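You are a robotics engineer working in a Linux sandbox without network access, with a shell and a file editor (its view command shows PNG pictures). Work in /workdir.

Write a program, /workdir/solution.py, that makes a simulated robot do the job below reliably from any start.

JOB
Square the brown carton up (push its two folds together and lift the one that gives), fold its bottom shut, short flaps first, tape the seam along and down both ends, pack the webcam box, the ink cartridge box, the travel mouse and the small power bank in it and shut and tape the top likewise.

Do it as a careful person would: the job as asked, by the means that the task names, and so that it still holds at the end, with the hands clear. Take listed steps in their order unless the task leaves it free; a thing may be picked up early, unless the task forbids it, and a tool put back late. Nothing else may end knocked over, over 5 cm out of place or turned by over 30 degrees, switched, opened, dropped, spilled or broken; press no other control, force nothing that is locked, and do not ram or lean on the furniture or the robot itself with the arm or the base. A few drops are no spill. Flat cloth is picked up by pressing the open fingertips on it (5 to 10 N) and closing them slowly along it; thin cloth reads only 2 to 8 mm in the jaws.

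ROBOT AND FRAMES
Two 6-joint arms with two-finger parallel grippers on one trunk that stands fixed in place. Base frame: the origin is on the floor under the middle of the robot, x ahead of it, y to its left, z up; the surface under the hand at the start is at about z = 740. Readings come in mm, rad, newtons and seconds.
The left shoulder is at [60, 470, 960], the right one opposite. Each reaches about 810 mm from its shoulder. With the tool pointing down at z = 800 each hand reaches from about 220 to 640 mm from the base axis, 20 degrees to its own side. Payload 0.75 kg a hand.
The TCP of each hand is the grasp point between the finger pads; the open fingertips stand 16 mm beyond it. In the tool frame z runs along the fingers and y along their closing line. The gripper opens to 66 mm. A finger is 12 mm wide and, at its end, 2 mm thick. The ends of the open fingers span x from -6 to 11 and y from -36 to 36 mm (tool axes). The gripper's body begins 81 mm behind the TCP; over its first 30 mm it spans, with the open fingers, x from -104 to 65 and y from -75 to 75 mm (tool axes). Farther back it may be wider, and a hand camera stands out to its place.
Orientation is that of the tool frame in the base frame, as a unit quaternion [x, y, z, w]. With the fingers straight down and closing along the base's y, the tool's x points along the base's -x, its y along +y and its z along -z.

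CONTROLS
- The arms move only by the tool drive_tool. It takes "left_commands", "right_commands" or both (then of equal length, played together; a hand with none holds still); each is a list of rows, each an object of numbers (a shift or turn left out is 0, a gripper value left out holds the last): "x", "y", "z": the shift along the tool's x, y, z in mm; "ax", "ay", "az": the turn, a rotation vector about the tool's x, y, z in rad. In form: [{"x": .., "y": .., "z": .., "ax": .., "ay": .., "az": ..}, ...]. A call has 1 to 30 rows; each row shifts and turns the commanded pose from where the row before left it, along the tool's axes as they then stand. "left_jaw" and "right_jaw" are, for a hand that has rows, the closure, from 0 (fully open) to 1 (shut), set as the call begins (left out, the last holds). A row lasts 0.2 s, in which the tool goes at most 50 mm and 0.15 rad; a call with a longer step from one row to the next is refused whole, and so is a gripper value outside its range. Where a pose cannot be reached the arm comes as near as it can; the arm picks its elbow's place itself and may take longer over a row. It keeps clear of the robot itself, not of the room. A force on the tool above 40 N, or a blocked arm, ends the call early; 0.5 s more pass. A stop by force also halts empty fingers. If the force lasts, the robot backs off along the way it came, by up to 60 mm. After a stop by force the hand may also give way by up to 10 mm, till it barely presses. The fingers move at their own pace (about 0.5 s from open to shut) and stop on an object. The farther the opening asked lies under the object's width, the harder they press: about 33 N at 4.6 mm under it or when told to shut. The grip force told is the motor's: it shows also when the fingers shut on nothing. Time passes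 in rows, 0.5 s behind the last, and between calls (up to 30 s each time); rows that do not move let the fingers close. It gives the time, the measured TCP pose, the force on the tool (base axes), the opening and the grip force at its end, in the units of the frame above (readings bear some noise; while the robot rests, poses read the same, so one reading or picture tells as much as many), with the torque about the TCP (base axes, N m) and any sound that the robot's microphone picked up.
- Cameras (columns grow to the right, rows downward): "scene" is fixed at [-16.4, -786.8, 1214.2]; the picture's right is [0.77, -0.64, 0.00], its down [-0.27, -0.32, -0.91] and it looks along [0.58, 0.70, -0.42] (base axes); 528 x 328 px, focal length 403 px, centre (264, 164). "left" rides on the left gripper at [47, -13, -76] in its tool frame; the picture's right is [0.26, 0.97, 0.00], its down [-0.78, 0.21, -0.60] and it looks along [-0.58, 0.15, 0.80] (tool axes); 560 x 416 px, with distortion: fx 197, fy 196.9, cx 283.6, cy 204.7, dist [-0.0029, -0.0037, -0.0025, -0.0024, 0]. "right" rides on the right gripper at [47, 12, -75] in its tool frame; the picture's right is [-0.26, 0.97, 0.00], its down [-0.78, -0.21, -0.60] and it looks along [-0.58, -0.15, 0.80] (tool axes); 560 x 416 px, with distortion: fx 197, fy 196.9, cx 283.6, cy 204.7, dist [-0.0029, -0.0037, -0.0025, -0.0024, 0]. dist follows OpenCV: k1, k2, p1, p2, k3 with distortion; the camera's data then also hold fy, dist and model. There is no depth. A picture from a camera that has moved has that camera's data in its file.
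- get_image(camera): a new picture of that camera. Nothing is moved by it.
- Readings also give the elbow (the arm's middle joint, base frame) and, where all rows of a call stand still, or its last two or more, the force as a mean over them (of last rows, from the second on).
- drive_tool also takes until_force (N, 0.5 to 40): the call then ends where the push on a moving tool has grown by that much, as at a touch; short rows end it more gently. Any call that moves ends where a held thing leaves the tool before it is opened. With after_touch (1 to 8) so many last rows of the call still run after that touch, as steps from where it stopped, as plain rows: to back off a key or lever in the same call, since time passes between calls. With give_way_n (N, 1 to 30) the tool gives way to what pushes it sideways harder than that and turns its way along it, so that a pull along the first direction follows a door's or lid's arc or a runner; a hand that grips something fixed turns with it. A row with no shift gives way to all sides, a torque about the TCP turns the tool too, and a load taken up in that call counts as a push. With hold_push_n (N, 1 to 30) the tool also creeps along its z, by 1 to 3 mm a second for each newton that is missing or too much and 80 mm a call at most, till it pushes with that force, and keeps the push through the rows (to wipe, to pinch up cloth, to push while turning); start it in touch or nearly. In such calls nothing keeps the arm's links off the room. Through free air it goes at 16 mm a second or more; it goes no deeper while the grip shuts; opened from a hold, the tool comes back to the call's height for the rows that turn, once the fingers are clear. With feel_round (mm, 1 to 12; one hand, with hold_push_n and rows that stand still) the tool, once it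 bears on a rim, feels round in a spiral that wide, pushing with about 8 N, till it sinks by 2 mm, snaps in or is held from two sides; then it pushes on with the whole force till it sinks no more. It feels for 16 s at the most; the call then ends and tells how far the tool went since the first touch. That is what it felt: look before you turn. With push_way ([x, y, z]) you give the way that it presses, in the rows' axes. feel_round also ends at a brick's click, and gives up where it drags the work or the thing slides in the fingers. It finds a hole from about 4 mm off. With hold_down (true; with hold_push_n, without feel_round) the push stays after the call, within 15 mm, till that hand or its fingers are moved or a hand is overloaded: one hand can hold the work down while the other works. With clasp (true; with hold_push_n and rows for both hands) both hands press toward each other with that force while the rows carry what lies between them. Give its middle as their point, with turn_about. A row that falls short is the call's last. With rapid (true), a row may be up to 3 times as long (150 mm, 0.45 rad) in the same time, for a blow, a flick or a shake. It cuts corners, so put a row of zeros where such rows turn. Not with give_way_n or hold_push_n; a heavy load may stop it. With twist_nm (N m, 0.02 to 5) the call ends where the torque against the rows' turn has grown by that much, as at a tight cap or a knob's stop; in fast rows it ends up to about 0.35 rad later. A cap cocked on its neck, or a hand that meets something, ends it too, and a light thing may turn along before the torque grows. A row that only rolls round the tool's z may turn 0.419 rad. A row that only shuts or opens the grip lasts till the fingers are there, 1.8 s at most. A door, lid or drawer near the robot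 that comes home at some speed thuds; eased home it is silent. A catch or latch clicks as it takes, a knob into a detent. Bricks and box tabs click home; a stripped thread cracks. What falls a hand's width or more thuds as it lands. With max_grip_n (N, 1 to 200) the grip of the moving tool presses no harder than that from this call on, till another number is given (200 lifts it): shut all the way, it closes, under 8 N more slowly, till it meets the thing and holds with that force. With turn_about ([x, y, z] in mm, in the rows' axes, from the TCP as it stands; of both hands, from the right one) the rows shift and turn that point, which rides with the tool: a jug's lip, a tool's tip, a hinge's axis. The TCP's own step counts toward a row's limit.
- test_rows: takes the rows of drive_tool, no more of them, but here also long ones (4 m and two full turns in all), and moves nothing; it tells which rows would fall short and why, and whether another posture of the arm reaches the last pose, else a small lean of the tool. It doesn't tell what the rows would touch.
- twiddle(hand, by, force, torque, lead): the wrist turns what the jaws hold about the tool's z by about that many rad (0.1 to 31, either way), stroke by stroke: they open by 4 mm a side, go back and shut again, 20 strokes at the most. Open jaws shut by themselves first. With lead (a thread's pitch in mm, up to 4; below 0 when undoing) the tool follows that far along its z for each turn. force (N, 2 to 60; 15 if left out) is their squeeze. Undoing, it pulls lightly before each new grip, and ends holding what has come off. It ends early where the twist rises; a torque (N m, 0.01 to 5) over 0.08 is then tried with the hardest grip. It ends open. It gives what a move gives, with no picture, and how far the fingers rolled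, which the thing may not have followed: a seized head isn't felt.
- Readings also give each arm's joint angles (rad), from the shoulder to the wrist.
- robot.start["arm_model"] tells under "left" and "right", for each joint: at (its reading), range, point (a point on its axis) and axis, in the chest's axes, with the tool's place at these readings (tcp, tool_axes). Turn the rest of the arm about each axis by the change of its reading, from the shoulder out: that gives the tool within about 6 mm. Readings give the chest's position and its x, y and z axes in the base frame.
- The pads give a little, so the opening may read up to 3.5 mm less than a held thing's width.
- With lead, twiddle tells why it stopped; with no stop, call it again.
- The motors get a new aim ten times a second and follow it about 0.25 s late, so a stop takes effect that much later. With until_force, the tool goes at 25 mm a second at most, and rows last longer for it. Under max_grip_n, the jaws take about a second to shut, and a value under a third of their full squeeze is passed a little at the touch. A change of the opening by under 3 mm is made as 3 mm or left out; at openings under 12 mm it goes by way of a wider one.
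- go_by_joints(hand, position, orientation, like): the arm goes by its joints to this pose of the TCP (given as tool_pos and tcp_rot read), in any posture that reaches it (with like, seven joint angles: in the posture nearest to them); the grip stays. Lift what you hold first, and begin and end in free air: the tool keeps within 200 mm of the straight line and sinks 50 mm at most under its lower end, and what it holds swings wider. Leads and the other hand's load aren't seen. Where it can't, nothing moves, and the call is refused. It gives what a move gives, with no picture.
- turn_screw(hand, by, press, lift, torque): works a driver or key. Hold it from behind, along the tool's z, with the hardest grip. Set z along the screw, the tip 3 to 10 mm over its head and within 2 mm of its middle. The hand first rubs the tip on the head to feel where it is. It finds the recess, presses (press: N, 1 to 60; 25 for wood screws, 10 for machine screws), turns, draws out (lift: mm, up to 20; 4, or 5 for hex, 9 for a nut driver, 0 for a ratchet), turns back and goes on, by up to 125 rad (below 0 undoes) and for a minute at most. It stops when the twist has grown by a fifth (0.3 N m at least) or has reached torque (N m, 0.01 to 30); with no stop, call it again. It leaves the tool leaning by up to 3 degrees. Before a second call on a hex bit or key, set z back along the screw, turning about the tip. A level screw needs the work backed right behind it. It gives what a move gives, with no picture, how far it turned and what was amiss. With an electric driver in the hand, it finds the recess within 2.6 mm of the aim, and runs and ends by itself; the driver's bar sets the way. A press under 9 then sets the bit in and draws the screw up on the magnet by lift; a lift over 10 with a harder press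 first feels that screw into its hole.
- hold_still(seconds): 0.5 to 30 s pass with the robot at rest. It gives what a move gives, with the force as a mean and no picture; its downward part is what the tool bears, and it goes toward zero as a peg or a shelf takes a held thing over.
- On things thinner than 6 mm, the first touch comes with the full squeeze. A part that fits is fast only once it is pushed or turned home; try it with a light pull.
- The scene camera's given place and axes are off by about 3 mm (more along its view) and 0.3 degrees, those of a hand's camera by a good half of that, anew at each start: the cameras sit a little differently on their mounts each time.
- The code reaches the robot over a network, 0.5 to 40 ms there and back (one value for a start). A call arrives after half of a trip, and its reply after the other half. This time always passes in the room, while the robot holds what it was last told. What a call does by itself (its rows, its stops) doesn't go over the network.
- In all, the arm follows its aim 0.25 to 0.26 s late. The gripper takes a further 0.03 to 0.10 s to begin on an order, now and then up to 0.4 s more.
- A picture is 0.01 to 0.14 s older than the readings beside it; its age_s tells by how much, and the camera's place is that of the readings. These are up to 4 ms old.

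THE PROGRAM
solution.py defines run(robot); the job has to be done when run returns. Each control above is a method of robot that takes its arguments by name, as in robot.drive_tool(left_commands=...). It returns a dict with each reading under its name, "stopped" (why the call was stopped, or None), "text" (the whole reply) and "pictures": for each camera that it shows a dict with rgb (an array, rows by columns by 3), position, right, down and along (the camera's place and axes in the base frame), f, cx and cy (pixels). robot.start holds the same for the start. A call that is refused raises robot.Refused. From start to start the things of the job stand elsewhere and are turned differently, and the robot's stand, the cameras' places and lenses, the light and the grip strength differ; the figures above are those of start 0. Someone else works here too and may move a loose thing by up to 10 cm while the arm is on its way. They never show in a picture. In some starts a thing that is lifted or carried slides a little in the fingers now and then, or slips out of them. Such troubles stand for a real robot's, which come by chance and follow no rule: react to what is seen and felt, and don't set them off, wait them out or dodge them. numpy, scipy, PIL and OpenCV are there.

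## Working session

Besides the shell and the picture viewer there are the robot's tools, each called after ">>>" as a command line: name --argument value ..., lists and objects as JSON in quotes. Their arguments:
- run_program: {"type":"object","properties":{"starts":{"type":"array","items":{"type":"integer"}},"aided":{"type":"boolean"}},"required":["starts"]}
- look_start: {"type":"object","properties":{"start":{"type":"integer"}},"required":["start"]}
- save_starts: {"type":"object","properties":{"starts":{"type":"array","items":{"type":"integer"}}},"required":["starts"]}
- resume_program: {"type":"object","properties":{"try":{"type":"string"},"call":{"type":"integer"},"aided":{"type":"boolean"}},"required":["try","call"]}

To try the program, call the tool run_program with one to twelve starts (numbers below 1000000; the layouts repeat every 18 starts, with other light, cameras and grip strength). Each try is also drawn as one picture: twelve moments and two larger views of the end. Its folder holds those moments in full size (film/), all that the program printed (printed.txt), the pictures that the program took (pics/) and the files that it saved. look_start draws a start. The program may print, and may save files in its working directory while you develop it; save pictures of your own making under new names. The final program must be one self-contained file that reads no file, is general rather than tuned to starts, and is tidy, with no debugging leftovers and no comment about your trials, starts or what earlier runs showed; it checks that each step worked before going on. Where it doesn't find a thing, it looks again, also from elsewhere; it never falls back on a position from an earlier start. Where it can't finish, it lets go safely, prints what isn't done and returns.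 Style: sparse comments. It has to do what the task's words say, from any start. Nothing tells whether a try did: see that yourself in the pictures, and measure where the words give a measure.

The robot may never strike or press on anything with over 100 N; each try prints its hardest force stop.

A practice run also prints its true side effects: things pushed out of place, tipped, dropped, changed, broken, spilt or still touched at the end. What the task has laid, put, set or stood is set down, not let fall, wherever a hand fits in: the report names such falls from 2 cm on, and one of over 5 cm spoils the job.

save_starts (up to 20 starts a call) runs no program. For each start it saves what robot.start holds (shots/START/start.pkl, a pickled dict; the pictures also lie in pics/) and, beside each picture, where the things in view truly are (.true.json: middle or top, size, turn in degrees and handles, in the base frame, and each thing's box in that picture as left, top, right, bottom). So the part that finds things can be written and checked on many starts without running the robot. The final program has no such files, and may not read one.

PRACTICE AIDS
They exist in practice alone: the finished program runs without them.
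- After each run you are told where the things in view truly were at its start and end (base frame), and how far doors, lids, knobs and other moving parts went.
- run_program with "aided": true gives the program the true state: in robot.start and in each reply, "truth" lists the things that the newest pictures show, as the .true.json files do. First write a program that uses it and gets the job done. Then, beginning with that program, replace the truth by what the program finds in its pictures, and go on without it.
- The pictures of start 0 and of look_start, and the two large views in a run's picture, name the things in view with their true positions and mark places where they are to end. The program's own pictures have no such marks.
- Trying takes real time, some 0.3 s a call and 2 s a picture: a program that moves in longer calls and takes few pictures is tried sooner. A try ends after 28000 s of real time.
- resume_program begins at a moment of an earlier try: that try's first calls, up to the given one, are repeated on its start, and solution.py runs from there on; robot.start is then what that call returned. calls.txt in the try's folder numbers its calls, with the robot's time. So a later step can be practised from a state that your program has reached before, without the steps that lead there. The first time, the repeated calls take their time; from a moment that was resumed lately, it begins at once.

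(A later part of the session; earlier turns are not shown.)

>>> run_program --starts '[0,8,3]' --aided true

```text
start 0: the program ran to its end; ended at 400 s after 263 calls; force stops 0; side effects: spares carton back bottom is still touched; spares gun is still touched; picture: runs/061_start0/film.png
truly, at the start (base frame, mm): brown carton middle [432.0, -212.0, 742.0], turned -89.0 degrees; webcam box middle [571.0, 35.0, 765.0], turned 45.0 degrees; brown carton inside top [387.0, -213.0, 818.0], turned -89.0 degrees; ink cartridge box middle [605.0, 148.0, 764.0], turned -34.0 degrees; travel mouse middle [428.0, -31.0, 756.0], turned 2.0 degrees; small power bank middle [442.0, 138.0, 751.0], turned -98.0 degrees; brown carton back wall middle [435.0, -361.0, 751.0], turned to 178.0 degrees (shut 90.0, open 0.0); brown carton back bottom flap middle [346.0, -363.0, 751.0], turned to 0.0 degrees (shut 90.0, open 0.0); brown carton right wall middle [436.0, -397.0, 744.0], turned to 2.0 degrees (shut 90.0, open 0.0); brown carton back top flap middle [524.0, -359.0, 751.0], turned to 0.0 degrees (shut 90.0, open 0.0); brown carton right bottom flap middle [351.0, -398.0, 744.0], turned to -0.0 degrees (shut 90.0, open 0.0); brown carton right top flap middle [521.0, -395.0, 744.0], turned to -0.0 degrees (shut 90.0, open 0.0); brown carton left wall middle [431.0, -176.0, 748.0], turned to 2.0 degrees (shut 90.0, open 0.0); brown carton front bottom flap middle [343.0, -213.0, 742.0], turned to 0.0 degrees (shut 90.0, open 0.0); brown carton front top flap middle [520.0, -210.0, 742.0], turned to 0.0 degrees (shut 90.0, open 0.0); brown carton left bottom flap middle [346.0, -178.0, 748.0], turned to 0.0 degrees (shut 90.0, open 0.0)
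truly, at the end (base frame, mm): brown carton middle [368.0, 127.0, 866.0], turned -126.0 degrees; webcam box middle [337.0, 302.0, 765.0], turned -88.0 degrees; brown carton inside top [430.0, 82.0, 911.0], turned -126.0 degrees; ink cartridge box middle [605.0, 148.0, 764.0], turned -34.0 degrees; travel mouse middle [530.0, 290.0, 756.0], turned -3.0 degrees; small power bank middle [434.0, 295.0, 751.0], turned 89.0 degrees; brown carton back bottom flap middle [462.0, 60.0, 917.0], turned to 90.1 degrees (shut 90.0, open 0.0); brown carton right bottom flap middle [387.0, 23.0, 913.0], turned to 89.8 degrees (shut 90.0, open 0.0); blue tape gun middle [262.0, 73.0, 1069.0], turned -49.0 degrees; brown carton back wall middle [493.0, 38.0, 866.0], turned to 89.7 degrees (shut 90.0, open 0.0); brown carton right wall middle [365.0, -8.0, 866.0], turned to 90.3 degrees (shut 90.0, open 0.0); brown carton front bottom flap middle [399.0, 105.0, 917.0], turned to 90.1 degrees (shut 90.0, open 0.0); brown carton back top flap middle [494.0, 37.0, 778.0], turned to -0.6 degrees (shut 90.0, open 0.0); brown carton right top flap middle [365.0, -8.0, 782.0], turned to -0.0 degrees (shut 90.0, open 0.0); brown carton front top flap middle [369.0, 127.0, 778.0], turned to 0.9 degrees (shut 90.0, open 0.0); leaflet middle [805.0, -189.0, 873.0], turned -94.0 degrees
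truly, parts that move: brown carton back wall turns from 90 (shut) to 0 (open) degrees: 178 at the start, 45 to 178 on the way, 89.7 at the end; brown carton back bottom flap turns from 90 (shut) to 0 (open) degrees: 0 at the start, -10.9 to 90.3 on the way, 90.1 at the end; brown carton right wall turns from 90 (shut) to 0 (open) degrees: 2 at the start, 2 to 135 on the way, 90.3 at the end; brown carton back top flap turns from 90 (shut) to 0 (open) degrees: 0 at the start, -0.9 to 4 on the way, -0.6 at the end; brown carton right bottom flap turns from 90 (shut) to 0 (open) degrees: -0 at the start, -0 to 151.4 on the way, 89.8 at the end; brown carton right top flap turns from 90 (shut) to 0 (open) degrees: -0 at the start, -0 to -0 on the way, -0 at the end; brown carton left wall turns from 90 (shut) to 0 (open) degrees: 2 at the start, 2 to 135 on the way, 90.3 at the end; brown carton front bottom flap turns from 90 (shut) to 0 (open) degrees: 0 at the start, -7 to 90.3 on the way, 90.1 at the end

start 8: the program ran to its end; ended at 225 s after 147 calls; force stops 0; side effects: none; picture: runs/061_start8/film.png
truly, at the start (base frame, mm): brown carton middle [434.0, -68.0, 742.0], turned -61.0 degrees; webcam box middle [614.0, 366.0, 765.0], turned -97.0 degrees; brown carton inside top [395.0, -90.0, 818.0], turned -61.0 degrees; ink cartridge box middle [332.0, 173.0, 764.0], turned 7.0 degrees; travel mouse middle [474.0, 183.0, 756.0], turned -59.0 degrees; small power bank middle [583.0, 162.0, 751.0], turned -104.0 degrees; brown carton left bottom flap middle [343.0, -79.0, 748.0], turned to 0.0 degrees (shut 90.0, open 0.0); brown carton front bottom flap middle [356.0, -112.0, 742.0], turned to 0.0 degrees (shut 90.0, open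 0.0); brown carton left wall middle [417.0, -38.0, 748.0], turned to 2.0 degrees (shut 90.0, open 0.0); brown carton back bottom flap middle [429.0, -243.0, 751.0], turned to 0.0 degrees (shut 90.0, open 0.0); brown carton left top flap middle [491.0, 4.0, 748.0], turned to 0.0 degrees (shut 90.0, open 0.0); brown carton front top flap middle [512.0, -25.0, 742.0], turned to 0.0 degrees (shut 90.0, open 0.0); brown carton back wall middle [507.0, -199.0, 751.0], turned to 178.0 degrees (shut 90.0, open 0.0); brown carton right bottom flap middle [450.0, -271.0, 744.0], turned to -0.0 degrees (shut 90.0, open 0.0); brown carton right wall middle [524.0, -230.0, 744.0], turned to 2.0 degrees (shut 90.0, open 0.0); brown carton back top flap middle [584.0, -156.0, 751.0], turned to 0.0 degrees (shut 90.0, open 0.0)
truly, at the end (base frame, mm): brown carton middle [381.0, -18.0, 742.0], turned -84.0 degrees; webcam box middle [614.0, 366.0, 765.0], turned -97.0 degrees; brown carton inside top [337.0, -23.0, 818.0], turned -84.0 degrees; ink cartridge box middle [336.0, 319.0, 764.0], turned -89.0 degrees; travel mouse middle [432.0, 305.0, 756.0], turned -180.0 degrees; small power bank middle [544.0, 223.0, 751.0], turned -65.0 degrees; brown carton left bottom flap middle [293.0, 8.0, 748.0], turned to 0.0 degrees (shut 90.0, open 0.0); brown carton back bottom flap middle [308.0, -177.0, 751.0], turned to 0.0 degrees (shut 90.0, open 0.0); brown carton right bottom flap middle [316.0, -211.0, 744.0], turned to -0.0 degrees (shut 90.0, open 0.0); brown carton left wall middle [377.0, 16.0, 748.0], turned to 2.0 degrees (shut 90.0, open 0.0); brown carton front bottom flap middle [293.0, -28.0, 742.0], turned to 0.1 degrees (shut 90.0, open 0.0); brown carton right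 wall middle [400.0, -203.0, 744.0], turned to 2.0 degrees (shut 90.0, open 0.0); brown carton back wall middle [397.0, -168.0, 751.0], turned to 178.0 degrees (shut 90.0, open 0.0); brown carton left top flap middle [462.0, 25.0, 748.0], turned to 0.0 degrees (shut 90.0, open 0.0); brown carton front top flap middle [469.0, -9.0, 742.0], turned to 0.1 degrees (shut 90.0, open 0.0); brown carton right top flap middle [485.0, -194.0, 744.0], turned to -0.0 degrees (shut 90.0, open 0.0)
truly, parts that move: brown carton left bottom flap turns from 90 (shut) to 0 (open) degrees: 0 at the start, 0 to 0 on the way, 0 at the end; brown carton front bottom flap turns from 90 (shut) to 0 (open) degrees: 0 at the start, 0 to 0.1 on the way, 0.1 at the end; brown carton left wall turns from 90 (shut) to 0 (open) degrees: 2 at the start, 2 to 2 on the way, 2 at the end; brown carton back bottom flap turns from 90 (shut) to 0 (open) degrees: 0 at the start, 0 to 0 on the way, 0 at the end; brown carton left top flap turns from 90 (shut) to 0 (open) degrees: 0 at the start, 0 to 0 on the way, 0 at the end; brown carton front top flap turns from 90 (shut) to 0 (open) degrees: 0 at the start, 0 to 0.1 on the way, 0.1 at the end; brown carton back wall turns from 90 (shut) to 0 (open) degrees: 178 at the start, 178 to 178 on the way, 178 at the end; brown carton right bottom flap turns from 90 (shut) to 0 (open) degrees: -0 at the start, -0 to -0 on the way, -0 at the end

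start 3: the program ran to its end; ended at 178 s after 110 calls; force stops 0; side effects: spares mouse is still touched; picture: runs/061_start3/film.png
truly, at the start (base frame, mm): webcam box middle [380.0, -76.0, 765.0], turned 39.0 degrees; brown carton inside top [402.0, -325.0, 818.0], turned -68.0 degrees; ink cartridge box middle [496.0, 39.0, 764.0], turned 60.0 degrees; travel mouse middle [546.0, -101.0, 756.0], turned -38.0 degrees; small power bank middle [367.0, 50.0, 751.0], turned -72.0 degrees; brown carton left bottom flap middle [351.0, -308.0, 748.0], turned to 0.0 degrees (shut 90.0, open 0.0); brown carton front bottom flap middle [361.0, -342.0, 742.0], turned to 0.0 degrees (shut 90.0, open 0.0); brown carton left wall middle [430.0, -276.0, 748.0], turned to 2.0 degrees (shut 90.0, open 0.0); brown carton back bottom flap middle [416.0, -481.0, 751.0], turned to 0.0 degrees (shut 90.0, open 0.0); folded red t-shirt middle [520.0, 420.0, 771.0], turned -89.0 degrees; brown carton back wall middle [499.0, -448.0, 751.0], turned to 178.0 degrees (shut 90.0, open 0.0); folded cream t-shirt middle [523.0, 424.0, 750.0], turned -91.0 degrees; brown carton right bottom flap middle [433.0, -512.0, 744.0], turned to -0.0 degrees (shut 90.0, open 0.0); brown carton left top flap middle [509.0, -245.0, 748.0], turned to 0.0 degrees (shut 90.0, open 0.0); brown carton front top flap middle [526.0, -276.0, 742.0], turned to 0.0 degrees (shut 90.0, open 0.0); brown carton right wall middle [512.0, -481.0, 744.0], turned to 2.0 degrees (shut 90.0, open 0.0)
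truly, at the end (base frame, mm): brown carton middle [443.0, -309.0, 742.0], turned -68.0 degrees; webcam box middle [349.0, 428.0, 765.0], turned 116.0 degrees; brown carton inside top [402.0, -325.0, 818.0], turned -68.0 degrees; ink cartridge box middle [524.0, 268.0, 764.0], turned 117.0 degrees; travel mouse middle [518.0, -60.0, 756.0], turned -34.0 degrees; small power bank middle [398.0, 307.0, 751.0], turned -65.0 degrees; brown carton left top flap middle [509.0, -245.0, 748.0], turned to 0.0 degrees (shut 90.0, open 0.0); brown carton front top flap middle [526.0, -276.0, 742.0], turned to 0.0 degrees (shut 90.0, open 0.0); brown carton left wall middle [430.0, -276.0, 748.0], turned to 2.0 degrees (shut 90.0, open 0.0); brown carton left bottom flap middle [351.0, -308.0, 748.0], turned to 0.0 degrees (shut 90.0, open 0.0); brown carton front bottom flap middle [361.0, -342.0, 742.0], turned to 0.0 degrees (shut 90.0, open 0.0); leaflet middle [804.0, -256.0, 873.0], turned -79.0 degrees; brown carton back top flap middle [581.0, -416.0, 751.0], turned to 0.0 degrees (shut 90.0, open 0.0); brown carton back wall middle [499.0, -448.0, 751.0], turned to 178.0 degrees (shut 90.0, open 0.0); brown carton right wall middle [512.0, -481.0, 744.0], turned to 2.0 degrees (shut 90.0, open 0.0); brown carton back bottom flap middle [416.0, -481.0, 751.0], turned to 0.0 degrees (shut 90.0, open 0.0)
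truly, parts that move: brown carton left bottom flap turns from 90 (shut) to 0 (open) degrees: 0 at the start, 0 to 0 on the way, 0 at the end; brown carton front bottom flap turns from 90 (shut) to 0 (open) degrees: 0 at the start, 0 to 0 on the way, 0 at the end; brown carton left wall turns from 90 (shut) to 0 (open) degrees: 2 at the start, 2 to 2 on the way, 2 at the end; brown carton back bottom flap turns from 90 (shut) to 0 (open) degrees: 0 at the start, 0 to 0 on the way, 0 at the end; brown carton back wall turns from 90 (shut) to 0 (open) degrees: 178 at the start, 178 to 178 on the way, 178 at the end; brown carton right bottom flap turns from 90 (shut) to 0 (open) degrees: -0 at the start, -0 to -0 on the way, -0 at the end; brown carton left top flap turns from 90 (shut) to 0 (open) degrees: 0 at the start, 0 to 0 on the way, 0 at the end; brown carton front top flap turns from 90 (shut) to 0 (open) degrees: 0 at the start, 0 to 0 on the way, 0 at the end
```

```bash
cd /workdir; ls runs | tail -8; cut -c1-230 runs/060*/log.txt
```

```text
058_start8
059_start0
059_start17
059_start8
060_start17
061_start0
061_start3
061_start8
== seal call 333 clock 419.2 real 0
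  352 454s locate q 0.79 cpu 0.5  [400.8 -52.3 866.5] yaw -35.3 tilt 0 sh 90 up [90, 90, 90, 88] lo [0, 0, 0, 0]
            err [-0.3  2.3  0.1] 0.8 true [401.1 -54.5 866.4] yaw -36.2 tilt 0 sh 90 up [90, 90, 90, 90] lo [0, 0, 0, 7]
  352 454s gun in hand q 0.65 
        true roller [116.7 -17.8  50. ] est [117.1 -30.9  52.7] lean -0 side -6 swing 1 piv 42/43 op 19 box [ 0.3 -2.3] -0.8
  357 457s gun in hand q 0.59 
        true roller [96.  13.5 38.4] est [98.7  3.1 38.1] lean 0 side 0 swing -2 piv 42/43 op 19 box [ 0.3 -2.3] -0.8
   !! 359 460.1 None ['heard: rip']
  361 460s roll (98, 12, 0, (0, -14))
        true roller [92.5  2.2 12. ] est [103.5   2.7  11.4] lean -3 side 1 swing -9 piv 42/40 op 19 box [ 0.7 -1.8] -0.7
   !! 362 462.4 None ['heard: rip']
  364 462s roll (20, 12, 0, (0, -14))
        true roller [16.1 -2.3 12.1] est [30.8 -0.1 10.9] lean -4 side 0 swing -13 piv 42/39 op 19 box [ 0.7 -1.8] -0.7
   !! 365 464.4 None ['heard: snap']
  370 468s flaps q 0.69 cpu 1.7  [402.4 -51.4 866.5] yaw -36.5 tilt 0 sh 90 up [90, 90, 88, 88] lo [0, 0, 0, 0]
            err [ 0.6 -0.9  0. ] -0.8 true [401.8 -50.5 866.5] yaw -35.8 tilt 0 sh 90 up [90, 90, 90, 90] lo [0, 0, 0, 2]
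   !! 377 481.2 None ['heard: rip']
  379 481s roll (124, -55, 0, (-8, 0))
        true roller [126.6   9.4 -54.3] est [ 97.4   5.1 -48.9] lean 11 side -0 swing 29 piv 42/43 op 22 box [-0.  -1.3] 0.9
   !! 380 483.2 None ['heard: rip']
  382 483s roll (124, 5, 0, (-8, 0))
        true roller [115.6  10.    8.7] est [89.8  4.9 11.1] lean 11 side -0 swing 26 piv 42/43 op 23 box [-0.  -1.3] 0.9
  385 486s roll (106, 34, -2)
        true roller [96.2 -0.9 40.3] est [109.8   1.1  43.1] lean -5 side -0 swing -12 piv 42/40 op 19 box [-0.  -1.3] 0.9
   !! 386 487.8 None ['heard: rip']
  388 488s roll (102, 12, -2, (0, -15))
        true roller [88.6 -5.  12.4] est [106.2   3.1  13.8] lean -7 side 0 swing -16 piv 42/39 op 19 box [-0.1 -1.5] 0.9
   !! 389 489.8 None ['heard: rip']
  391 490s roll (35, 12, -2, (0, -15))
        true roller [30.1 -7.9 11.3] est [47.4  0.2 13.6] lean -6 side 0 swing -15 piv 42/38 op 19 box [-0.1 -1.5] 1.0
   !! 392 491.9 None ['heard: rip']
  394 492s roll (-35, 12, -2, (0, -15))
        true roller [-39.3  -7.3  11.2] est [-22.8   0.7  13.7] lean -6 side 0 swing -15 piv 42/38 op 19 box [-0.1 -1.5] 1.0
   !! 395 494.0 None ['heard: rip']
  397 494s roll (-100, 12, -2, (0, -15))
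        true roller [-101.6   -7.8   11.1] est [-85.3  -1.7  13.9] lean -6 side 0 swing -14 piv 42/38 op 19 box [-0.1 -1.3] 0.9
  400 495s roll (np.float64(-117.73547959268672), 12, 0, (0, -15))
        true roller [-125.8  -18.8   -6.1] est [-109.2  -12.3   -4.2] lean -4 side -2 swing -15 piv 42/38 op 19 box [-0.1 -1.5] 0.9
  403 502s roll (-142, -8, 70)
        true roller [-148.4   -6.3  -13.9] est [-143.    -0.9   -0.4] lean 67 side -5 swing -13 piv 42/38 op 19 box [-0.1 -1.6] 1.0
   !! 404 504.2 None ['heard: rip']
  406 504s roll (-124, -14, 70, (10, 0))
        true roller [-132.1  -45.2  -30.9] est [-96.5  -0.7  -2.2] lean 61 side -17 swing -31 piv 42/26 op 20 box [ 9.  -2.1] 4.5
  409 505s roll (-124, -36, 70, (10, 0))
        true roller [-132.   -44.2  -42.3] est [-96.1  -0.3 -14. ] lean 60 side -17 swing -30 piv 42/26 op 20 box [ 9.  -2.1] 4.5
  412 507s roll (-124, -60, 70, (10, 0))
        true roller [-131.7  -44.5  -62.6] est [-95.7   1.2 -33.4] lean 60 side -17 swing -31 piv 42/26 op 20 box [ 9.  -2.1] 4.5
   !! 413 509.3 None ['right hand out of reach, approached as far as the arm can: row 8 (row 8: the arm is stretched; short by 7.0 mm and 0.035', 'heard: snap']
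FAILED seal ion.py", line 1515, in seal
    self.tape_seam()
    ~~~~~~~~~~~~~~^^
  File "solution.py", line 1488, in tape_seam
    body.go(right=[self.roller_at(*stage) for stage in ((-160, -40, 60), (-215, 0, 40), (-190, 80, 15))], step=22)
    ~~~~~~~^^^^^^^^^^^^^^^^^^^^^^^^^^^^^^^^^^^^^^^^^^^^^^^^^^^^^^^^^^^^^^^^^^^^^^^^^^^^^^^^^^^^^^^^^^^^^^^^^^^^^^^
  File "solution.py", line 285, in go
    self.play({hand: track[1:] for hand, track in tracks.items()}, rest, **ways)
    ~~~~~~~~~^^^^^^^^^^^^^^^^^^^^^^^^^^^^^^^^^^^^^^^^^^^^^^^^^^^^^^^^^^^^^^^^^^^
  File "solution.py", line 258, in play
    raise Setback(self.reply['stopped'] or 'a pose was out of reach')
<run_path>.Setback: a pose was out of reach

   true [411.4 -53.6 866.6] yaw -32.0 tilt 0 sh 90 up [90, 90, 90, 90] lo [0, 0, 0, 0]
end call 416 clock 509.3 real 166
```

```bash
cd /workdir; wc -l src/*.py; cat src/p5_steps.py
```

```text
    4 src/build.py
  130 src/dev.py
    2 src/e.py
    8 src/mk.py
  203 src/p1_geometry.py
  148 src/p2_body.py
  141 src/p3_views.py
  347 src/p4_shapes.py
  679 src/p5_steps.py
   13 src/p6_job.py
 1675 total


# ---------------------------------------------------------------- the steps

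SURVEY = ((300, 400, 1120, -45, 45, 0), (330, 470, 1100, 0, 14, 0), (300, 190, 1100, -5, 24, 0),
          (400, 260, 1100, -20, 8, 75), (420, 150, 1050, -40, 20, 0), (420, 200, 1070, -55, 22, -75),
          (480, 380, 1080, -90, 35, 0), (330, 300, 1100, -15, 8, 0), (400, 260, 1020, -35, 48, 0))
CAMERAS = HANDS + ('scene',)
WORK_YAW = -30


class Workplace:
    """Knows where things are and looks for them."""

    def __init__(self, robot):
        self.body = Body(robot)
        self.left, self.right = self.body.arms.values()
        self.plan = Plan()
        self.carton = self.gun = self.station = self.bare = self.wooden = None
        self.items = {}

    def survey(self):
        views = self.body.look('scene')
        for x, y, z, azimuth, lean, roll in SURVEY:
            self.body.travel(left=(vec(x, y, z), tool(azimuth, lean, roll)), left_jaw=0, right_jaw=0,
                             right=(vec(x, -y - 50, z), tool(-azimuth, lean, -roll)))
            views += self.body.look(*HANDS)
        views += self.body.look('scene')
        calibrate(self.body, views)
        self.take_stock(views)

    def take_stock(self, views):
        balance(self.body, views)
        front, left, self.bare = map_table(views, self.plan)
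        self.wooden = (self.plan.points[..., 0] > front) & (self.plan.points[..., 1] < left)
        self.station = vec(max(375, front + 100), -30, TABLE)
        self.items = {item.name: find_item(views, item, self.plan, self.wooden) for item in ITEMS}
        self.carton, self.gun = find_flat_carton(views), find_gun(views, self.plan)
        if any(thing is None for thing in [self.carton, self.gun, *self.items.values()]):
            raise Setback('not all things are found')
        for item in self.items.values():
            self.bare |= self.wooden & (np.linalg.norm(self.plan.points - item.pose[0], axis=2) < 80)

    def travel(self, **ways):
        self.body.obstacles = [self.carton.block()]
        self.body.travel(**ways)

    def watch(self, *hands):
        """Takes hands back to where they see the carton, and gives all cameras' views."""
        self.travel(**{hand: self.body.arms[hand].gaze(self.carton.pose[0], 430, 35) for hand in hands},
                    **{hand + '_jaw': 0 for hand in hands})
        return self.body.look(*CAMERAS)

    def locate(self, views, *guesses, shift=35, turn=14):
        """Takes the guess at the carton's state that the views bear out best."""
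        for widening in (1, 3):
            found = [guess.fitted(views, widening * shift, widening * turn) for guess in guesses or [self.carton]]
            carton, quality = max(found, key=lambda result: result[0].evidence(views))
            if quality > 0.27:
                self.carton = carton
                return carton
        raise Setback('the carton is not as expected')

    def see_shear(self, views, shears):
        for _ in range(2):
            self.locate(views, max((self.carton.sheared(shear) for shear in shears), key=lambda guess: support(
                views, guess.shape(), guess.pose, np.outer(range(-30, 31, 6), np.r_[guess.pose[1][:, 0], 0, 0, 0]),
                5)[0].max()), shift=30, turn=8)
            shears = [shear for shear in self.carton.shear + np.arange(-9, 10, 3) if shear > 1]
        return self.carton.shear

    def see_flaps(self, views, indices, angles=range(-10, 131, 7)):
        self.locate(views)
        self.carton = self.carton.with_flaps_seen(views, indices, angles)
        self.locate(views, shift=6, turn=3)
        return min(self.carton.upper[index] for index in indices)

    def see_item(self, name, views, reach):
        item = self.items[name]
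        pose, quality = fit(views, item.shape(), item.pose, sliding(20, 15))
        near = (np.linalg.norm(self.plan.points - item.pose[0], axis=2) < reach) & (self.bare | self.wooden)
        seen = replace(item, pose=pose) if quality > 0.5 else find_item(views, item, self.plan, near, 0.42)
        if seen is None and item.colour == 'white':
            seen = find_outline(views, item, self.plan, near)
        self.items[name] = seen or item
        return seen

    def search_item(self, name):
        """Looks for an item from above, then from other sides and farther afield."""
        spot, views = self.items[name].pose[0], []
        for distance, lean, swing, reach in ((280, 12, 0, 140), (330, 15, -45, 180), (420, 25, 0, 450)):
            poses = [self.left.gaze(spot, distance, lean + more, self.left.radial(spot) + swing)
                     for more in (0, 10, 22, 32)]
            self.travel(left=max(poses, key=lambda pose: min(10, self.left.ease(pose))), left_jaw=0)
            views += self.body.look('left')
            if self.see_item(name, views, reach):
                return self.items[name]
        raise Setback(f'the {name} is not found')


class Handling(Workplace):
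    """Moves the things that are to be packed."""

    PACKING_PITCH = 25

    def blocks_but(self, name):
        return [item.block() for item in self.items.values() if item.name != name]

    def raised(self, pose):
        return moved(pose, 115 * EZ - 25 * toward(self.left.radial(pose[0])))

    def grip_merit(self, item, pose, carton=None):
        points = placed(HAND_POINTS, pose)
        return min(self.left.ease(pose), self.left.ease(self.raised(pose)), 4 * room(points, self.blocks_but(item.name)),
                   2 * (room(points, [(carton or self.carton).block()]) - 5), 40)

    def best_grip(self, item, pitches=(10, 0, 25, 38), carton=None):
        grips = [item.grip(pitch, turn) for pitch in pitches for turn in (0, 180)]
        return max(((self.grip_merit(item, grip, carton), grip) for grip in grips), key=lambda option: option[0])

    def is_parked(self, item, margin=0):
        """Out of the way of the work on the carton, and where it can be taken for packing."""
        outline = placed(corners(*((-size / 2, size / 2) for size in item.size)), item.pose)
        limit = np.interp(np.abs(outline[:, 0] - self.station[0]), (100, 150, 190), (235, 170, 90))
        standing = Carton.standing(self.station + 30 * EY, WORK_YAW, True)
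        return ((outline[:, 1] > limit + margin).all()
                and self.best_grip(item, [self.PACKING_PITCH], standing)[0] > 3 + margin)

    def parking_for(self, item):
        """Free places for the item, the handiest first."""
        bare = cv2.distanceTransform(self.bare.astype(np.uint8), cv2.DIST_L2, 5) * self.plan.CELL
        spots = self.plan.points[::4, ::4][bare[::4, ::4] > item.size[1] / 2 + 4]
        spots = spots[(spots[:, 1] > 120) & (np.linalg.norm(spots - self.left.shoulder, axis=1) < 700)]
        on_white = spots[:, 1] > self.plan.y[self.wooden.any(axis=0)][-1]
        costs = np.linalg.norm(spots - vec(430, 270, TABLE), axis=1) + 250 * on_white * (item.colour == 'white')
        for spot in spots[np.argsort(costs)]:
            for yaw in (-90, -65, -40, -115, 0):
                parked = replace(item, pose=(spot, rot(EZ, yaw)))
                ends = placed(corners((-1, -0.5, 0, 0.5, 1), (-1, 0, 1), (0,)) * item.size / 2, parked.pose)
                cells = np.round((ends[:, :2] - (self.plan.x[0], self.plan.y[0])) / self.plan.CELL).astype(int)
                if ((cells < bare.shape).all() and bare[cells[:, 0], cells[:, 1]].min() > 6
                        and room(ends + 10 * EZ, self.blocks_but(item.name)) > 42 and self.is_parked(parked, 13)):
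                    yield parked

    def draw_nearer(self, item):
        """Slides an item toward the left arm under a fingertip."""
        way = toward(self.left.radial(item.pose[0]) + 180)
        top = item.pose[0] + item.size[2] * EZ - 0.25 * item.size[1] * way * (not item.rounded)
        hand = 'left' if self.left.ease(self.left.touching(top)) > -12 else 'right'
        arm, length = self.body.arms[hand], np.clip(norm((top - self.left.shoulder)[:2]) - 560, 40, 110)
        self.travel(**{hand: arm.touching(top + 50 * EZ), hand + '_jaw': 1})
        self.body.go(rest=1, **{hand: arm.touching(top + 15 * EZ)})
        self.body.settle(hand)
        self.body.go(step=10, rest=1, **{hand: [arm.touching(top - 11 * EZ + share * length * way) for share in (0, 0.5, 1)]})
        self.body.lift(70, hand)
        self.items[item.name] = replace(item, pose=moved(item.pose, 0.8 * length * way))
        if hand == 'right':
            self.watch('right')

    def pick(self, name, pitches=(10, 0, 25, 38)):
        """Takes an item up, and gives its pose in the hand."""
        body = self.body
        for _ in range(7):
            item = self.search_item(name)
            merit, grip = self.best_grip(item, pitches)
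            if self.left.ease(grip) < 0:
                self.draw_nearer(item)
                continue
            self.travel(left=self.raised(grip))
            above = moved(grip, (item.bite + 24) * EZ)
            body.go(left=above, step=20, rest=1)
            body.settle('left', within=1.5)
            if self.still_there(item, body.look('left')):
                body.go(left=grip, step=14, rest=1)
                body.grip('left', 0, 20)
                if abs(body.opening('left') - item.size[1]) < 7:
                    position, rotation = joined(inverse(body.pose('left')), item.pose)
                    body.load['left'] = placed(item.shape()[0].points, (position, rotation))
                    body.go(left=[above, self.raised(grip)], step=22)
                    return position * (1, 0, 1), rotation
                body.grip('left', 66)
            body.go(left=[above, self.raised(grip)], step=22)
        raise Setback(f'the {name} could not be gripped')

    def still_there(self, item, views):
        pose, quality = fit(views, item.shape(), item.pose, sliding(12, 8))
        return quality > 0.58 and abs((pose[0] - item.pose[0]) @ item.pose[1][:, 1]) < 7

    def check_held(self, name):
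        if self.body.opening('left') < self.items[name].size[1] - 12:
            raise Setback(f'the {name} has slipped out')

    def see_in_hand(self, name, views, held):
        return held

    def park(self, name):
        body = self.body
        held = self.pick(name)
        for parked in self.parking_for(self.items[name]):
            poses = [joined((parked.pose[0], parked.pose[1] @ rot(EZ, turn)), inverse(held)) for turn in (0, 180)]
            pose = max(poses, key=lambda pose: self.grip_merit(parked, pose))
            if self.grip_merit(parked, pose) > 0:
                break
        else:
            parked, pose = self.items[name], joined(self.items[name].pose, inverse(held))
        self.travel(left=self.raised(pose))
        self.items[name] = parked
        self.check_held(name)
        body.go(left=[moved(pose, 60 * EZ), moved(pose, 25 * EZ)], step=20, rest=1)
        body.settle('left')
        body.go(left=moved(pose, -4 * EZ), step=10, rest=1)
        body.grip('left', 66)
        body.load['left'] = np.zeros((0, 3))
        body.go(left=[moved(pose, 55 * EZ), self.raised(pose)], step=22)

    def clear_table(self):
        self.watch('right')
        for _ in range(2 * len(self.items)):
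            astray = [item for item in self.items.values() if not self.is_parked(item)]
            if not astray:
                return
            item = max(astray, key=lambda item: self.best_grip(item)[0] + item.pose[0][1] / 50)
            self.park(item.name)
            self.search_item(item.name)
        raise Setback('the things are still in the way')

    def stow(self, name, x, tilt, floor):
        """Sets an item down in the carton, across it, with the hand tilted away from the nearer end."""
        body = self.body
        carton = self.locate(self.watch('left'))
        if self.best_grip(self.search_item(name), [self.PACKING_PITCH])[0] < 0:
            self.park(name)
        held = self.pick(name, [self.PACKING_PITCH])
        along, across = carton.pose[1].T[:2]

        def pose(x, y, z, tilt):
            return carton.rim(x, y, z), rot(across, -tilt) @ tool(carton.yaw - 90, self.PACKING_PITCH)

        self.travel(left=pose(0, 150, 190, 10))
        body.go(left=[pose(0, -10, 175, 10), pose(0, -15, 135, 10)], step=25, rest=1)
        self.check_held(name)
        held = self.see_in_hand(name, body.look(*CAMERAS), held)
        down = pose(x, -30, floor - 98 - (tool(0, self.PACKING_PITCH) @ held[0])[2] + 20 * sin(tilt), tilt)
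        above = moved(down, (carton.rim(0, 0, 40)[2] - down[0][2]) * (EZ - 0.5 * sin(tilt) * along))
        body.go(left=above, step=15, rest=1)
        body.settle('left')
        body.go(left=down, step=10, rest=1)
        self.check_held(name)
        body.grip('left', min(66, self.items[name].size[1] + 8), 20)
        body.load['left'] = np.zeros((0, 3))
        body.go(left=[above, pose(0, -15, 150, 10)], step=20)
        self.items[name] = replace(self.items[name], pose=(carton.rim(x, -22, floor - 98), rot(EZ, carton.yaw + 90)))

    def pack(self):
        ink, webcam, mouse, bank = self.items
        for name, x, tilt, base in ((ink, -16, 0, None), (webcam, 48, 14, None), (mouse, 48, 14, webcam),
                                    (bank, -12, 0, ink)):
            if name not in self.packed:
                self.stow(name, x, tilt, self.items[base].size[2] if base else 0)
                self.packed.add(name)


class Shaping(Workplace):
    """Opens the carton up and turns it about."""

    def drag(self, goal):
        """Slides the flat carton along under the fingertips."""
        for _ in range(5):
            start, turn = self.carton.spot, wrap(-90 - self.carton.yaw)
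            if norm(goal - start) < 20 and abs(turn) < 5:
                return
            spots, shift = {'left': -85, 'right': 95}, goal - start
            if self.left.ease(self.left.touching(start - 85 * toward(self.carton.yaw))) < 0:
                spots, shift, turn = {'right': 0}, shift * max(0.4, 1 - 60 / norm(shift)), 0

            def poses(share, height):
                along = toward(self.carton.yaw + share ** 2 * turn)
                return {hand: self.body.arms[hand].touching(start + share * shift + x * along + height * EZ)
                        for hand, x in spots.items()}

            self.travel(**poses(0, 70), **{hand + '_jaw': 1 for hand in spots})
            self.body.go(step=15, rest=1, **poses(0, -4))
            self.body.go(step=15, rest=1, **{hand: [poses(share, -4)[hand] for share in (0.3, 0.55, 0.8, 1)]
                                             for hand in spots})
            self.body.go(**poses(1, 70))
            self.carton = Carton.lying(start + shift, self.carton.yaw + turn, 2)
            self.locate(self.watch(*HANDS), shift=45, turn=16)
        raise Setback('the flat carton does not slide to its place')
< truncated lines 300-393 >
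...re in (0.15, 0.3, 0.45, 0.6, 0.8, 1)], step=22, rest=2)
        body.settle('left', within=6)
        body.go(left=carried(1, -2), step=8, rest=1)
        body.grip('left', 40)
        body.go(left=carried(1, 0, 90), step=20)
        self.carton = standing

    def tip_over(self):
        """Squeezes the standing carton between the hands and lays it on its long wall."""
        body, start = self.body, self.carton
        goal = self.station + 15 * EX

        def poses(spot, yaw, angle, gap=0, force=0, height=150, lift=0):
            away = toward(yaw - 90)
            normal, up = cos(angle) * away - sin(angle) * EZ, sin(angle) * away + cos(angle) * EZ
            point = spot + (76.5 - 1.5 * min(angle, 60)) * away + height * up + lift * EZ
            left, right = point - (153 + gap) * normal - 8 * up, point + gap * normal
            lean = np.interp(angle, (0, 45, 68, 86), (55, 78, 78, 56))
            return {'left': self.left.bearing(on(left, tool(yaw - 90, 45)), force * normal, left),
                    'right': self.right.bearing(on(right, tool(min(90, 120 + yaw), lean), FRONT_OF_TIP), -force * normal, right)}

        def through(*stages, **options):
            body.go(**{hand: [stage[hand] for stage in stages] for hand in HANDS}, **options)

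        self.travel(**poses(start.spot, start.yaw, 0, 50, lift=80), left_jaw=0, right_jaw=1)
        through(poses(start.spot, start.yaw, 0, 14), rest=1)
        body.settle(*HANDS)
        through(poses(start.spot, start.yaw, 0, force=6), step=8, rest=1)
        through(*(poses(start.spot + share * (goal - start.spot), start.yaw * (1 - share), 0, force=6)
                  for share in (0.5, 1)), step=12, rest=1)
        for angle in (15, 30, 45, 60):
            through(poses(goal, 0, angle - 7, force=6), poses(goal, 0, angle, force=6), step=12, rest=1)
        through(poses(goal, 0, 66, force=2), dict(poses(goal, 0, 72), left=poses(goal, 0, 70, 40)['left']), step=15)
        body.go(right=[poses(goal, 0, angle, height=height)['right'] for angle, height in ((80, 160), (86, 195))],
                step=15)
        body.go(right=moved(poses(goal, 0, 86, height=215)['right'], 120 * EZ))
        self.carton = Carton.lying(goal - 113 * EY, 0, lower=(90,) * 4)
        self.locate(self.watch(*HANDS), shift=50, turn=20)


class Closing(Workplace):
    """Folds the flaps at the upper end."""

    def short_flap_finger(self, index, angle, out=47, off=0):
        carton, side = self.carton, (-1, 1)[index]
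        tilt = rot(carton.pose[1][:, 1], side * np.interp(angle, (80, 165), ((24, 10)[index], 2)))
        pitch = np.interp(angle - out / 8, (-15, 60), ((12, 36)[index], 12))
        return on(carton.on_flap(index, angle, out, 14 * side, off), tilt @ tool(carton.yaw + 90 * side, pitch))

    def fold_short_flaps(self, far_limit):
        """Bends them in well past flat, as far as there is room, since they spring back."""
        body = self.body

        def fingers(angles, out=47, off=0):
            return {'left': [self.short_flap_finger(0, angle, out, off) for angle in angles],
                    'right': [self.short_flap_finger(1, min(angle, far_limit), out, off) for angle in angles]}

        rest = [self.carton.upper[0], self.carton.upper[1]]
        self.travel(left=self.short_flap_finger(0, rest[0] / 2, 115, 35), left_jaw=1,
                    right=self.short_flap_finger(1, rest[1] / 2, 115, 35), right_jaw=1)
        body.go(left=self.short_flap_finger(0, rest[0], 52, 22), right=self.short_flap_finger(1, rest[1], 52, 22), rest=1)
        body.settle(*HANDS)
        for angles in ((10, 30, 55), (80, 105), (125, 145), (168,)):
            if angles[-1] > min(rest):
                body.go(**fingers([angle for angle in angles if angle > min(rest)]), step=12, rest=1)
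        body.wait(4)
        leaving = fingers((130, 80))
        for hand in HANDS if far_limit > 150 else ['left']:
            leaving[hand].append(self.short_flap_finger(HANDS.index(hand), 15, 115))
        body.go(**{hand: way for hand, way in leaving.items() if len(way) > 2}, step=20)
        self.carton = replace(self.carton, upper=(90, 90) + self.carton.upper[2:])

    def long_flap_finger(self, hand, x, inward, height):
        side, azimuth = (1, -65) if hand == 'left' else (-1, 85)
        return on(self.carton.rim(x, side * (76 - inward), height), tool(self.carton.yaw + azimuth, 36, -90 * side))

    def fold_long_flaps(self, **places):
        """Pushes level at first, so that the flap turns rather than the carton, and then down."""
        self.body.go(rest=1, **{hand: [self.long_flap_finger(hand, x, -38, 112), self.long_flap_finger(hand, x, -22, 53)]
                                for hand, x in places.items()})
        self.body.settle(*places)
        for inward, height in ((20, 53), (45, 51), (61, 40), (59, 15), (51, -17)):
            self.body.go(step=12, rest=1, **{hand: self.long_flap_finger(hand, x, inward, height)
                                             for hand, x in places.items()})

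    def straddle(self, x):
        """While the right hand keeps its flap down, the left one comes to hold both."""
        body = self.body

        def fingers(angle, off):
            return on(self.carton.on_flap(2, angle, 42, -50, off), tool(self.carton.yaw - 10, 35), (9, 33, 16))

        body.go(left=[self.long_flap_finger('left', x, 35, 50), self.long_flap_finger('left', x, 10, 95)])
        body.go(left=fingers(30, 75), left_jaw=0, rest=1)
        self.carton = replace(self.carton, shear=90, upper=(90, 90, 45, 88))
        views = body.look(*CAMERAS)
        self.see_flaps(views, [2, 3], range(0, 95, 7))
        if self.carton.upper[3] < 70 or self.carton.upper[2] < 20:
            raise Setback('the long flaps have not folded')
        body.settle('left')
        body.go(left=[fingers(35, 25), fingers(65, 0), fingers(90, -22)], step=15, rest=1)
        body.go(right=self.long_flap_finger('right', 50, 40, 80))
        self.carton = replace(self.carton, upper=(90, 90, 88, 88))
        if self.see_flaps(self.watch('right'), [2, 3], range(20, 95, 7)) < 75:
            raise Setback('the long flaps are not held down')

    def close_empty(self):
        for _ in range(3):
            views = self.watch(*HANDS)
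            self.see_shear(views, range(75, 106, 6))
            if self.see_flaps(views, [0, 1]) > 80:
                break
            self.fold_short_flaps(168)
        else:
            raise Setback('the short flaps do not stay down')
        self.travel(left_jaw=1, right_jaw=1, **{hand: self.long_flap_finger(hand, 0, -38, 112) for hand in HANDS})
        self.fold_long_flaps(left=0, right=0)
        self.fold_long_flaps(right=55)
        self.straddle(0)

    def close_packed(self):
        """The far short flap has no room to be bent in, so it is held down till a long flap lies on it."""
        self.see_flaps(self.watch(*HANDS), [0, 1, 2, 3])
        self.fold_short_flaps(110)
        self.body.go(left=self.long_flap_finger('left', -20, -38, 125))
        self.fold_long_flaps(left=-20)
        self.body.lift(105, 'right')
        self.body.go(right=self.long_flap_finger('right', 55, -38, 125), rest=1)
        self.carton = replace(self.carton, upper=(87, 87, 88, 0))
        if self.see_flaps(self.body.look(*CAMERAS), [2], range(0, 95, 7)) < 65:
            raise Setback('a long flap is caught on the short ones')
        self.fold_long_flaps(right=55)
        self.straddle(-20)


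class Taping(Workplace):
    """Works the tape gun, which hangs from the right hand."""

    PINCH = vec(44, 0, -12)

    def in_hand(self, pivot):
        """The gun's pose in the hand once it has swung down about the pinch."""
        rotation = rot(EY, -pivot) @ np.diag(vec(1, -1, -1))
        return -rotation @ self.PINCH, rotation

    def grip_on_gun(self):
        point, yaw = placed(self.PINCH, self.gun), heading(self.gun[1][:, 0])
        poses = [(point, tool(yaw + 180 + skew)) for skew in (0, 3, -3, 6, -6, 9, -9, 12, -12, 15, -15)]
        return next(pose for pose in poses if abs(self.right.solve(self.body.command_for('right', pose))[5]) < 171)

    def see_gun(self):
        self.travel(right=self.right.gaze(placed(vec(90, 0, 0), self.gun), 330, 8), right_jaw=0)
        gun = find_gun(self.body.look(*CAMERAS), self.plan)
        if gun is None:
            raise Setback('the tape gun is not found')
        self.gun = gun

    def take_gun(self):
        body = self.body
        self.see_gun()
        for _ in range(3):
            self.travel(right=moved(self.grip_on_gun(), 100 * EZ))
            body.go(right=moved(self.grip_on_gun(), 55 * EZ), rest=1)
            body.settle('right')
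            gun, quality = fit(body.look('right', 'scene'), GUN, self.gun, sliding(12, 5))
            if quality > 0.3:
                self.gun = gun
                break
            body.lift(100, 'right')
            self.see_gun()
        grip = self.grip_on_gun()
        body.go(right=moved(grip, 35 * EZ), step=12, rest=1)
        body.settle('right', within=1.5)
        body.go(right=grip, step=10, rest=1)
        body.settle('right')
        body.grip('right', 0, 16)
        if body.opening('right') < 10:
            raise Setback('the tape gun is not in the hand')
        self.held = self.in_hand(46)
        body.load['right'] = placed(np.concatenate([lump.points for lump in GUN]), self.held)
        body.go(right=moved(grip, 250 * EZ), step=20, rest=4)
        body.grip('right', 0)
        self.travel(right=(vec(400, -400, 1080), tool(20)))
        self.travel(right=self.roller_at(120, 60, 0))

    def see_gun_in_hand(self, views, pivots):
        hand = self.body.pose('right')
        guesses = [joined(hand, self.in_hand(pivot)) for pivot in pivots] + [joined(hand, self.held)]
        gun = max(guesses, key=lambda pose: support(views, GUN, pose, grain=7)[0][0])
        shape = [Lump(lump.points - self.PINCH) for lump in GUN]
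        gun = placed(self.PINCH, gun), gun[1]
        screens = [Lump(placed(lump.points, joined(inverse(gun), self.carton.pose))) for lump in self.carton.shape()]
        x, y, z = gun[1].T
        freedom = np.r_[np.c_[[12 * x, 3 * y, 9 * z], np.zeros((3, 3))], np.c_[np.zeros((3, 3)), [3 * x, 6 * y, 3 * z]]]
        gun, quality = fit(views, shape, gun, freedom, screens)
        if quality < 0.2 or self.body.opening('right') < 10:
            raise Setback('the tape gun is not seen in the hand')
        self.held = joined(inverse(hand), (placed(-self.PINCH, gun), gun[1]))

    def roller_at(self, x, z, lean, push=(0, 0), y=0):
        """The hand's pose with the roller over the seam, the handle leaning ahead, and pushing so."""
        along, across, _ = self.carton.pose[1].T
        point, force = self.carton.rim(x, y, z), push[0] * along + push[1] * EZ
        gun = on(point, rot(across, -lean) @ np.c_[-EZ, along, -across], ROLLER)
        pose = joined(gun, inverse(self.held))
        give = placed(placed(point, inverse(pose)), self.right.bearing(pose, force, point)) - point
        return moved(pose, give - 0.4 * (give @ across) * across)

    def roller(self):
        """Where the roller is, measured from the middle of the upper rim."""
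        point = placed(ROLLER, joined(self.body.pose('right'), self.held))
        return placed(point, inverse(self.carton.pose)) - 50.5 * EZ

    def roll(self, *stages, step=12):
        """Leads the roller on, and steers it back to the seam."""
        self.body.go(right=[self.roller_at(*stage) for stage in stages], step=step, rest=1)
        shift, turn = self.body.bias['right']
        self.body.bias['right'] = shift - 0.6 * np.clip(self.roller()[1], -8, 8) * self.carton.pose[1][:, 1], turn

    def tack(self):
        """A short strip holds the flaps, so that the left hand can leave the seam."""
        body = self.body
        views = body.look(*CAMERAS)
        self.locate(views, shift=8, turn=5)
        self.see_gun_in_hand(views, range(10, 70, 4))
        body.go(right=self.roller_at(98, 38, 0), step=22, rest=1)
        body.settle('right')
        self.see_gun_in_hand(body.look(*CAMERAS), [])
        body.go(right=self.roller_at(98, 30, 0), rest=1)
        body.settle('right')
        body.heard = ''
        self.roll((98, 12, 0, (0, -14)))
        self.roll((20, 12, 0, (0, -14)))
        body.go(right=[self.roller_at(30, 40, 0), self.roller_at(60, 100, 0)], step=22)
        if 'rip' not in body.heard:
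            raise Setback('the tape has not taken')

    def hold_beside_seam(self):
        body = self.body
        body.lift(50, 'left')

        def finger(y, z):
            return on(self.carton.rim(0, y, z), tool(self.carton.yaw - 70, 38, -90))

        body.go(left=finger(56, 60), left_jaw=1, rest=1)
        if self.see_flaps(body.look(*CAMERAS), [2, 3], range(20, 95, 7)) < 65:
            raise Setback('the tape does not hold the flaps')
        body.go(left=finger(56, 18), rest=1)
        body.settle('left')
        body.go(left=finger(62, -16), step=10, rest=1)

    def tape_seam(self):
        """Up the far end, along the seam and down the near end."""
        body = self.body
        body.go(right=[self.roller_at(150, 35, 0), self.roller_at(152, -45, 0)], step=22, rest=1)
        body.settle('right')
        body.heard = ''
        self.roll((124, -55, 0, (-8, 0)))
        self.roll((124, 5, 0, (-8, 0)))
        self.roll((126, 38, 0), (106, 34, -2))
        self.roll((102, 12, -2, (0, -15)))
        for x in (35, -35, -100):
            self.roll((x, 12, -2, (0, -15)))
        self.roll((max(-135, -203 - self.roller()[0]), 12, 0, (0, -15)))
        self.roll((-135, 26, 10), (-140, 18, 45), (-142, -8, 70))
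        for z in (-14, -36, -60):
            self.roll((-124, z, 70, (10, 0)))
        body.go(right=[self.roller_at(*stage) for stage in ((-160, -40, 60), (-215, 0, 40), (-190, 80, 15))], step=22)
        body.lift(60, 'left')

    def return_gun(self):
        body = self.body
        grip = self.grip_on_gun()
        along = self.gun[1][:, 0]
        pivot = np.degrees(np.arctan2(self.held[1][2, 0], self.held[1][0, 0]))

        def lowered(angle):
            return moved(grip, 190 * ((1 - cos(angle)) * along + sin(angle) * EZ))

        body.go(right=self.roller_at(-20, 95, 0))
        self.travel(right=(vec(400, -400, 1080), tool(20)))
        self.travel(right=moved(lowered(pivot), 90 * EZ))
        body.go(right=moved(lowered(pivot), 35 * EZ), rest=1)
        body.settle('right')
        body.go(right=[lowered(angle) for angle in np.linspace(pivot, 0, 6)], step=15, rest=1)
        body.grip('right', 66)
        body.load['right'] = np.zeros((0, 3))
        self.held = None
        body.go(right=moved(grip, 110 * EZ))

    def seal(self):
        self.take_gun()
        self.tack()
        self.hold_beside_seam()
        self.tape_seam()
        self.watch('left')
        self.return_gun()
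        self.locate(self.watch('right'))
```

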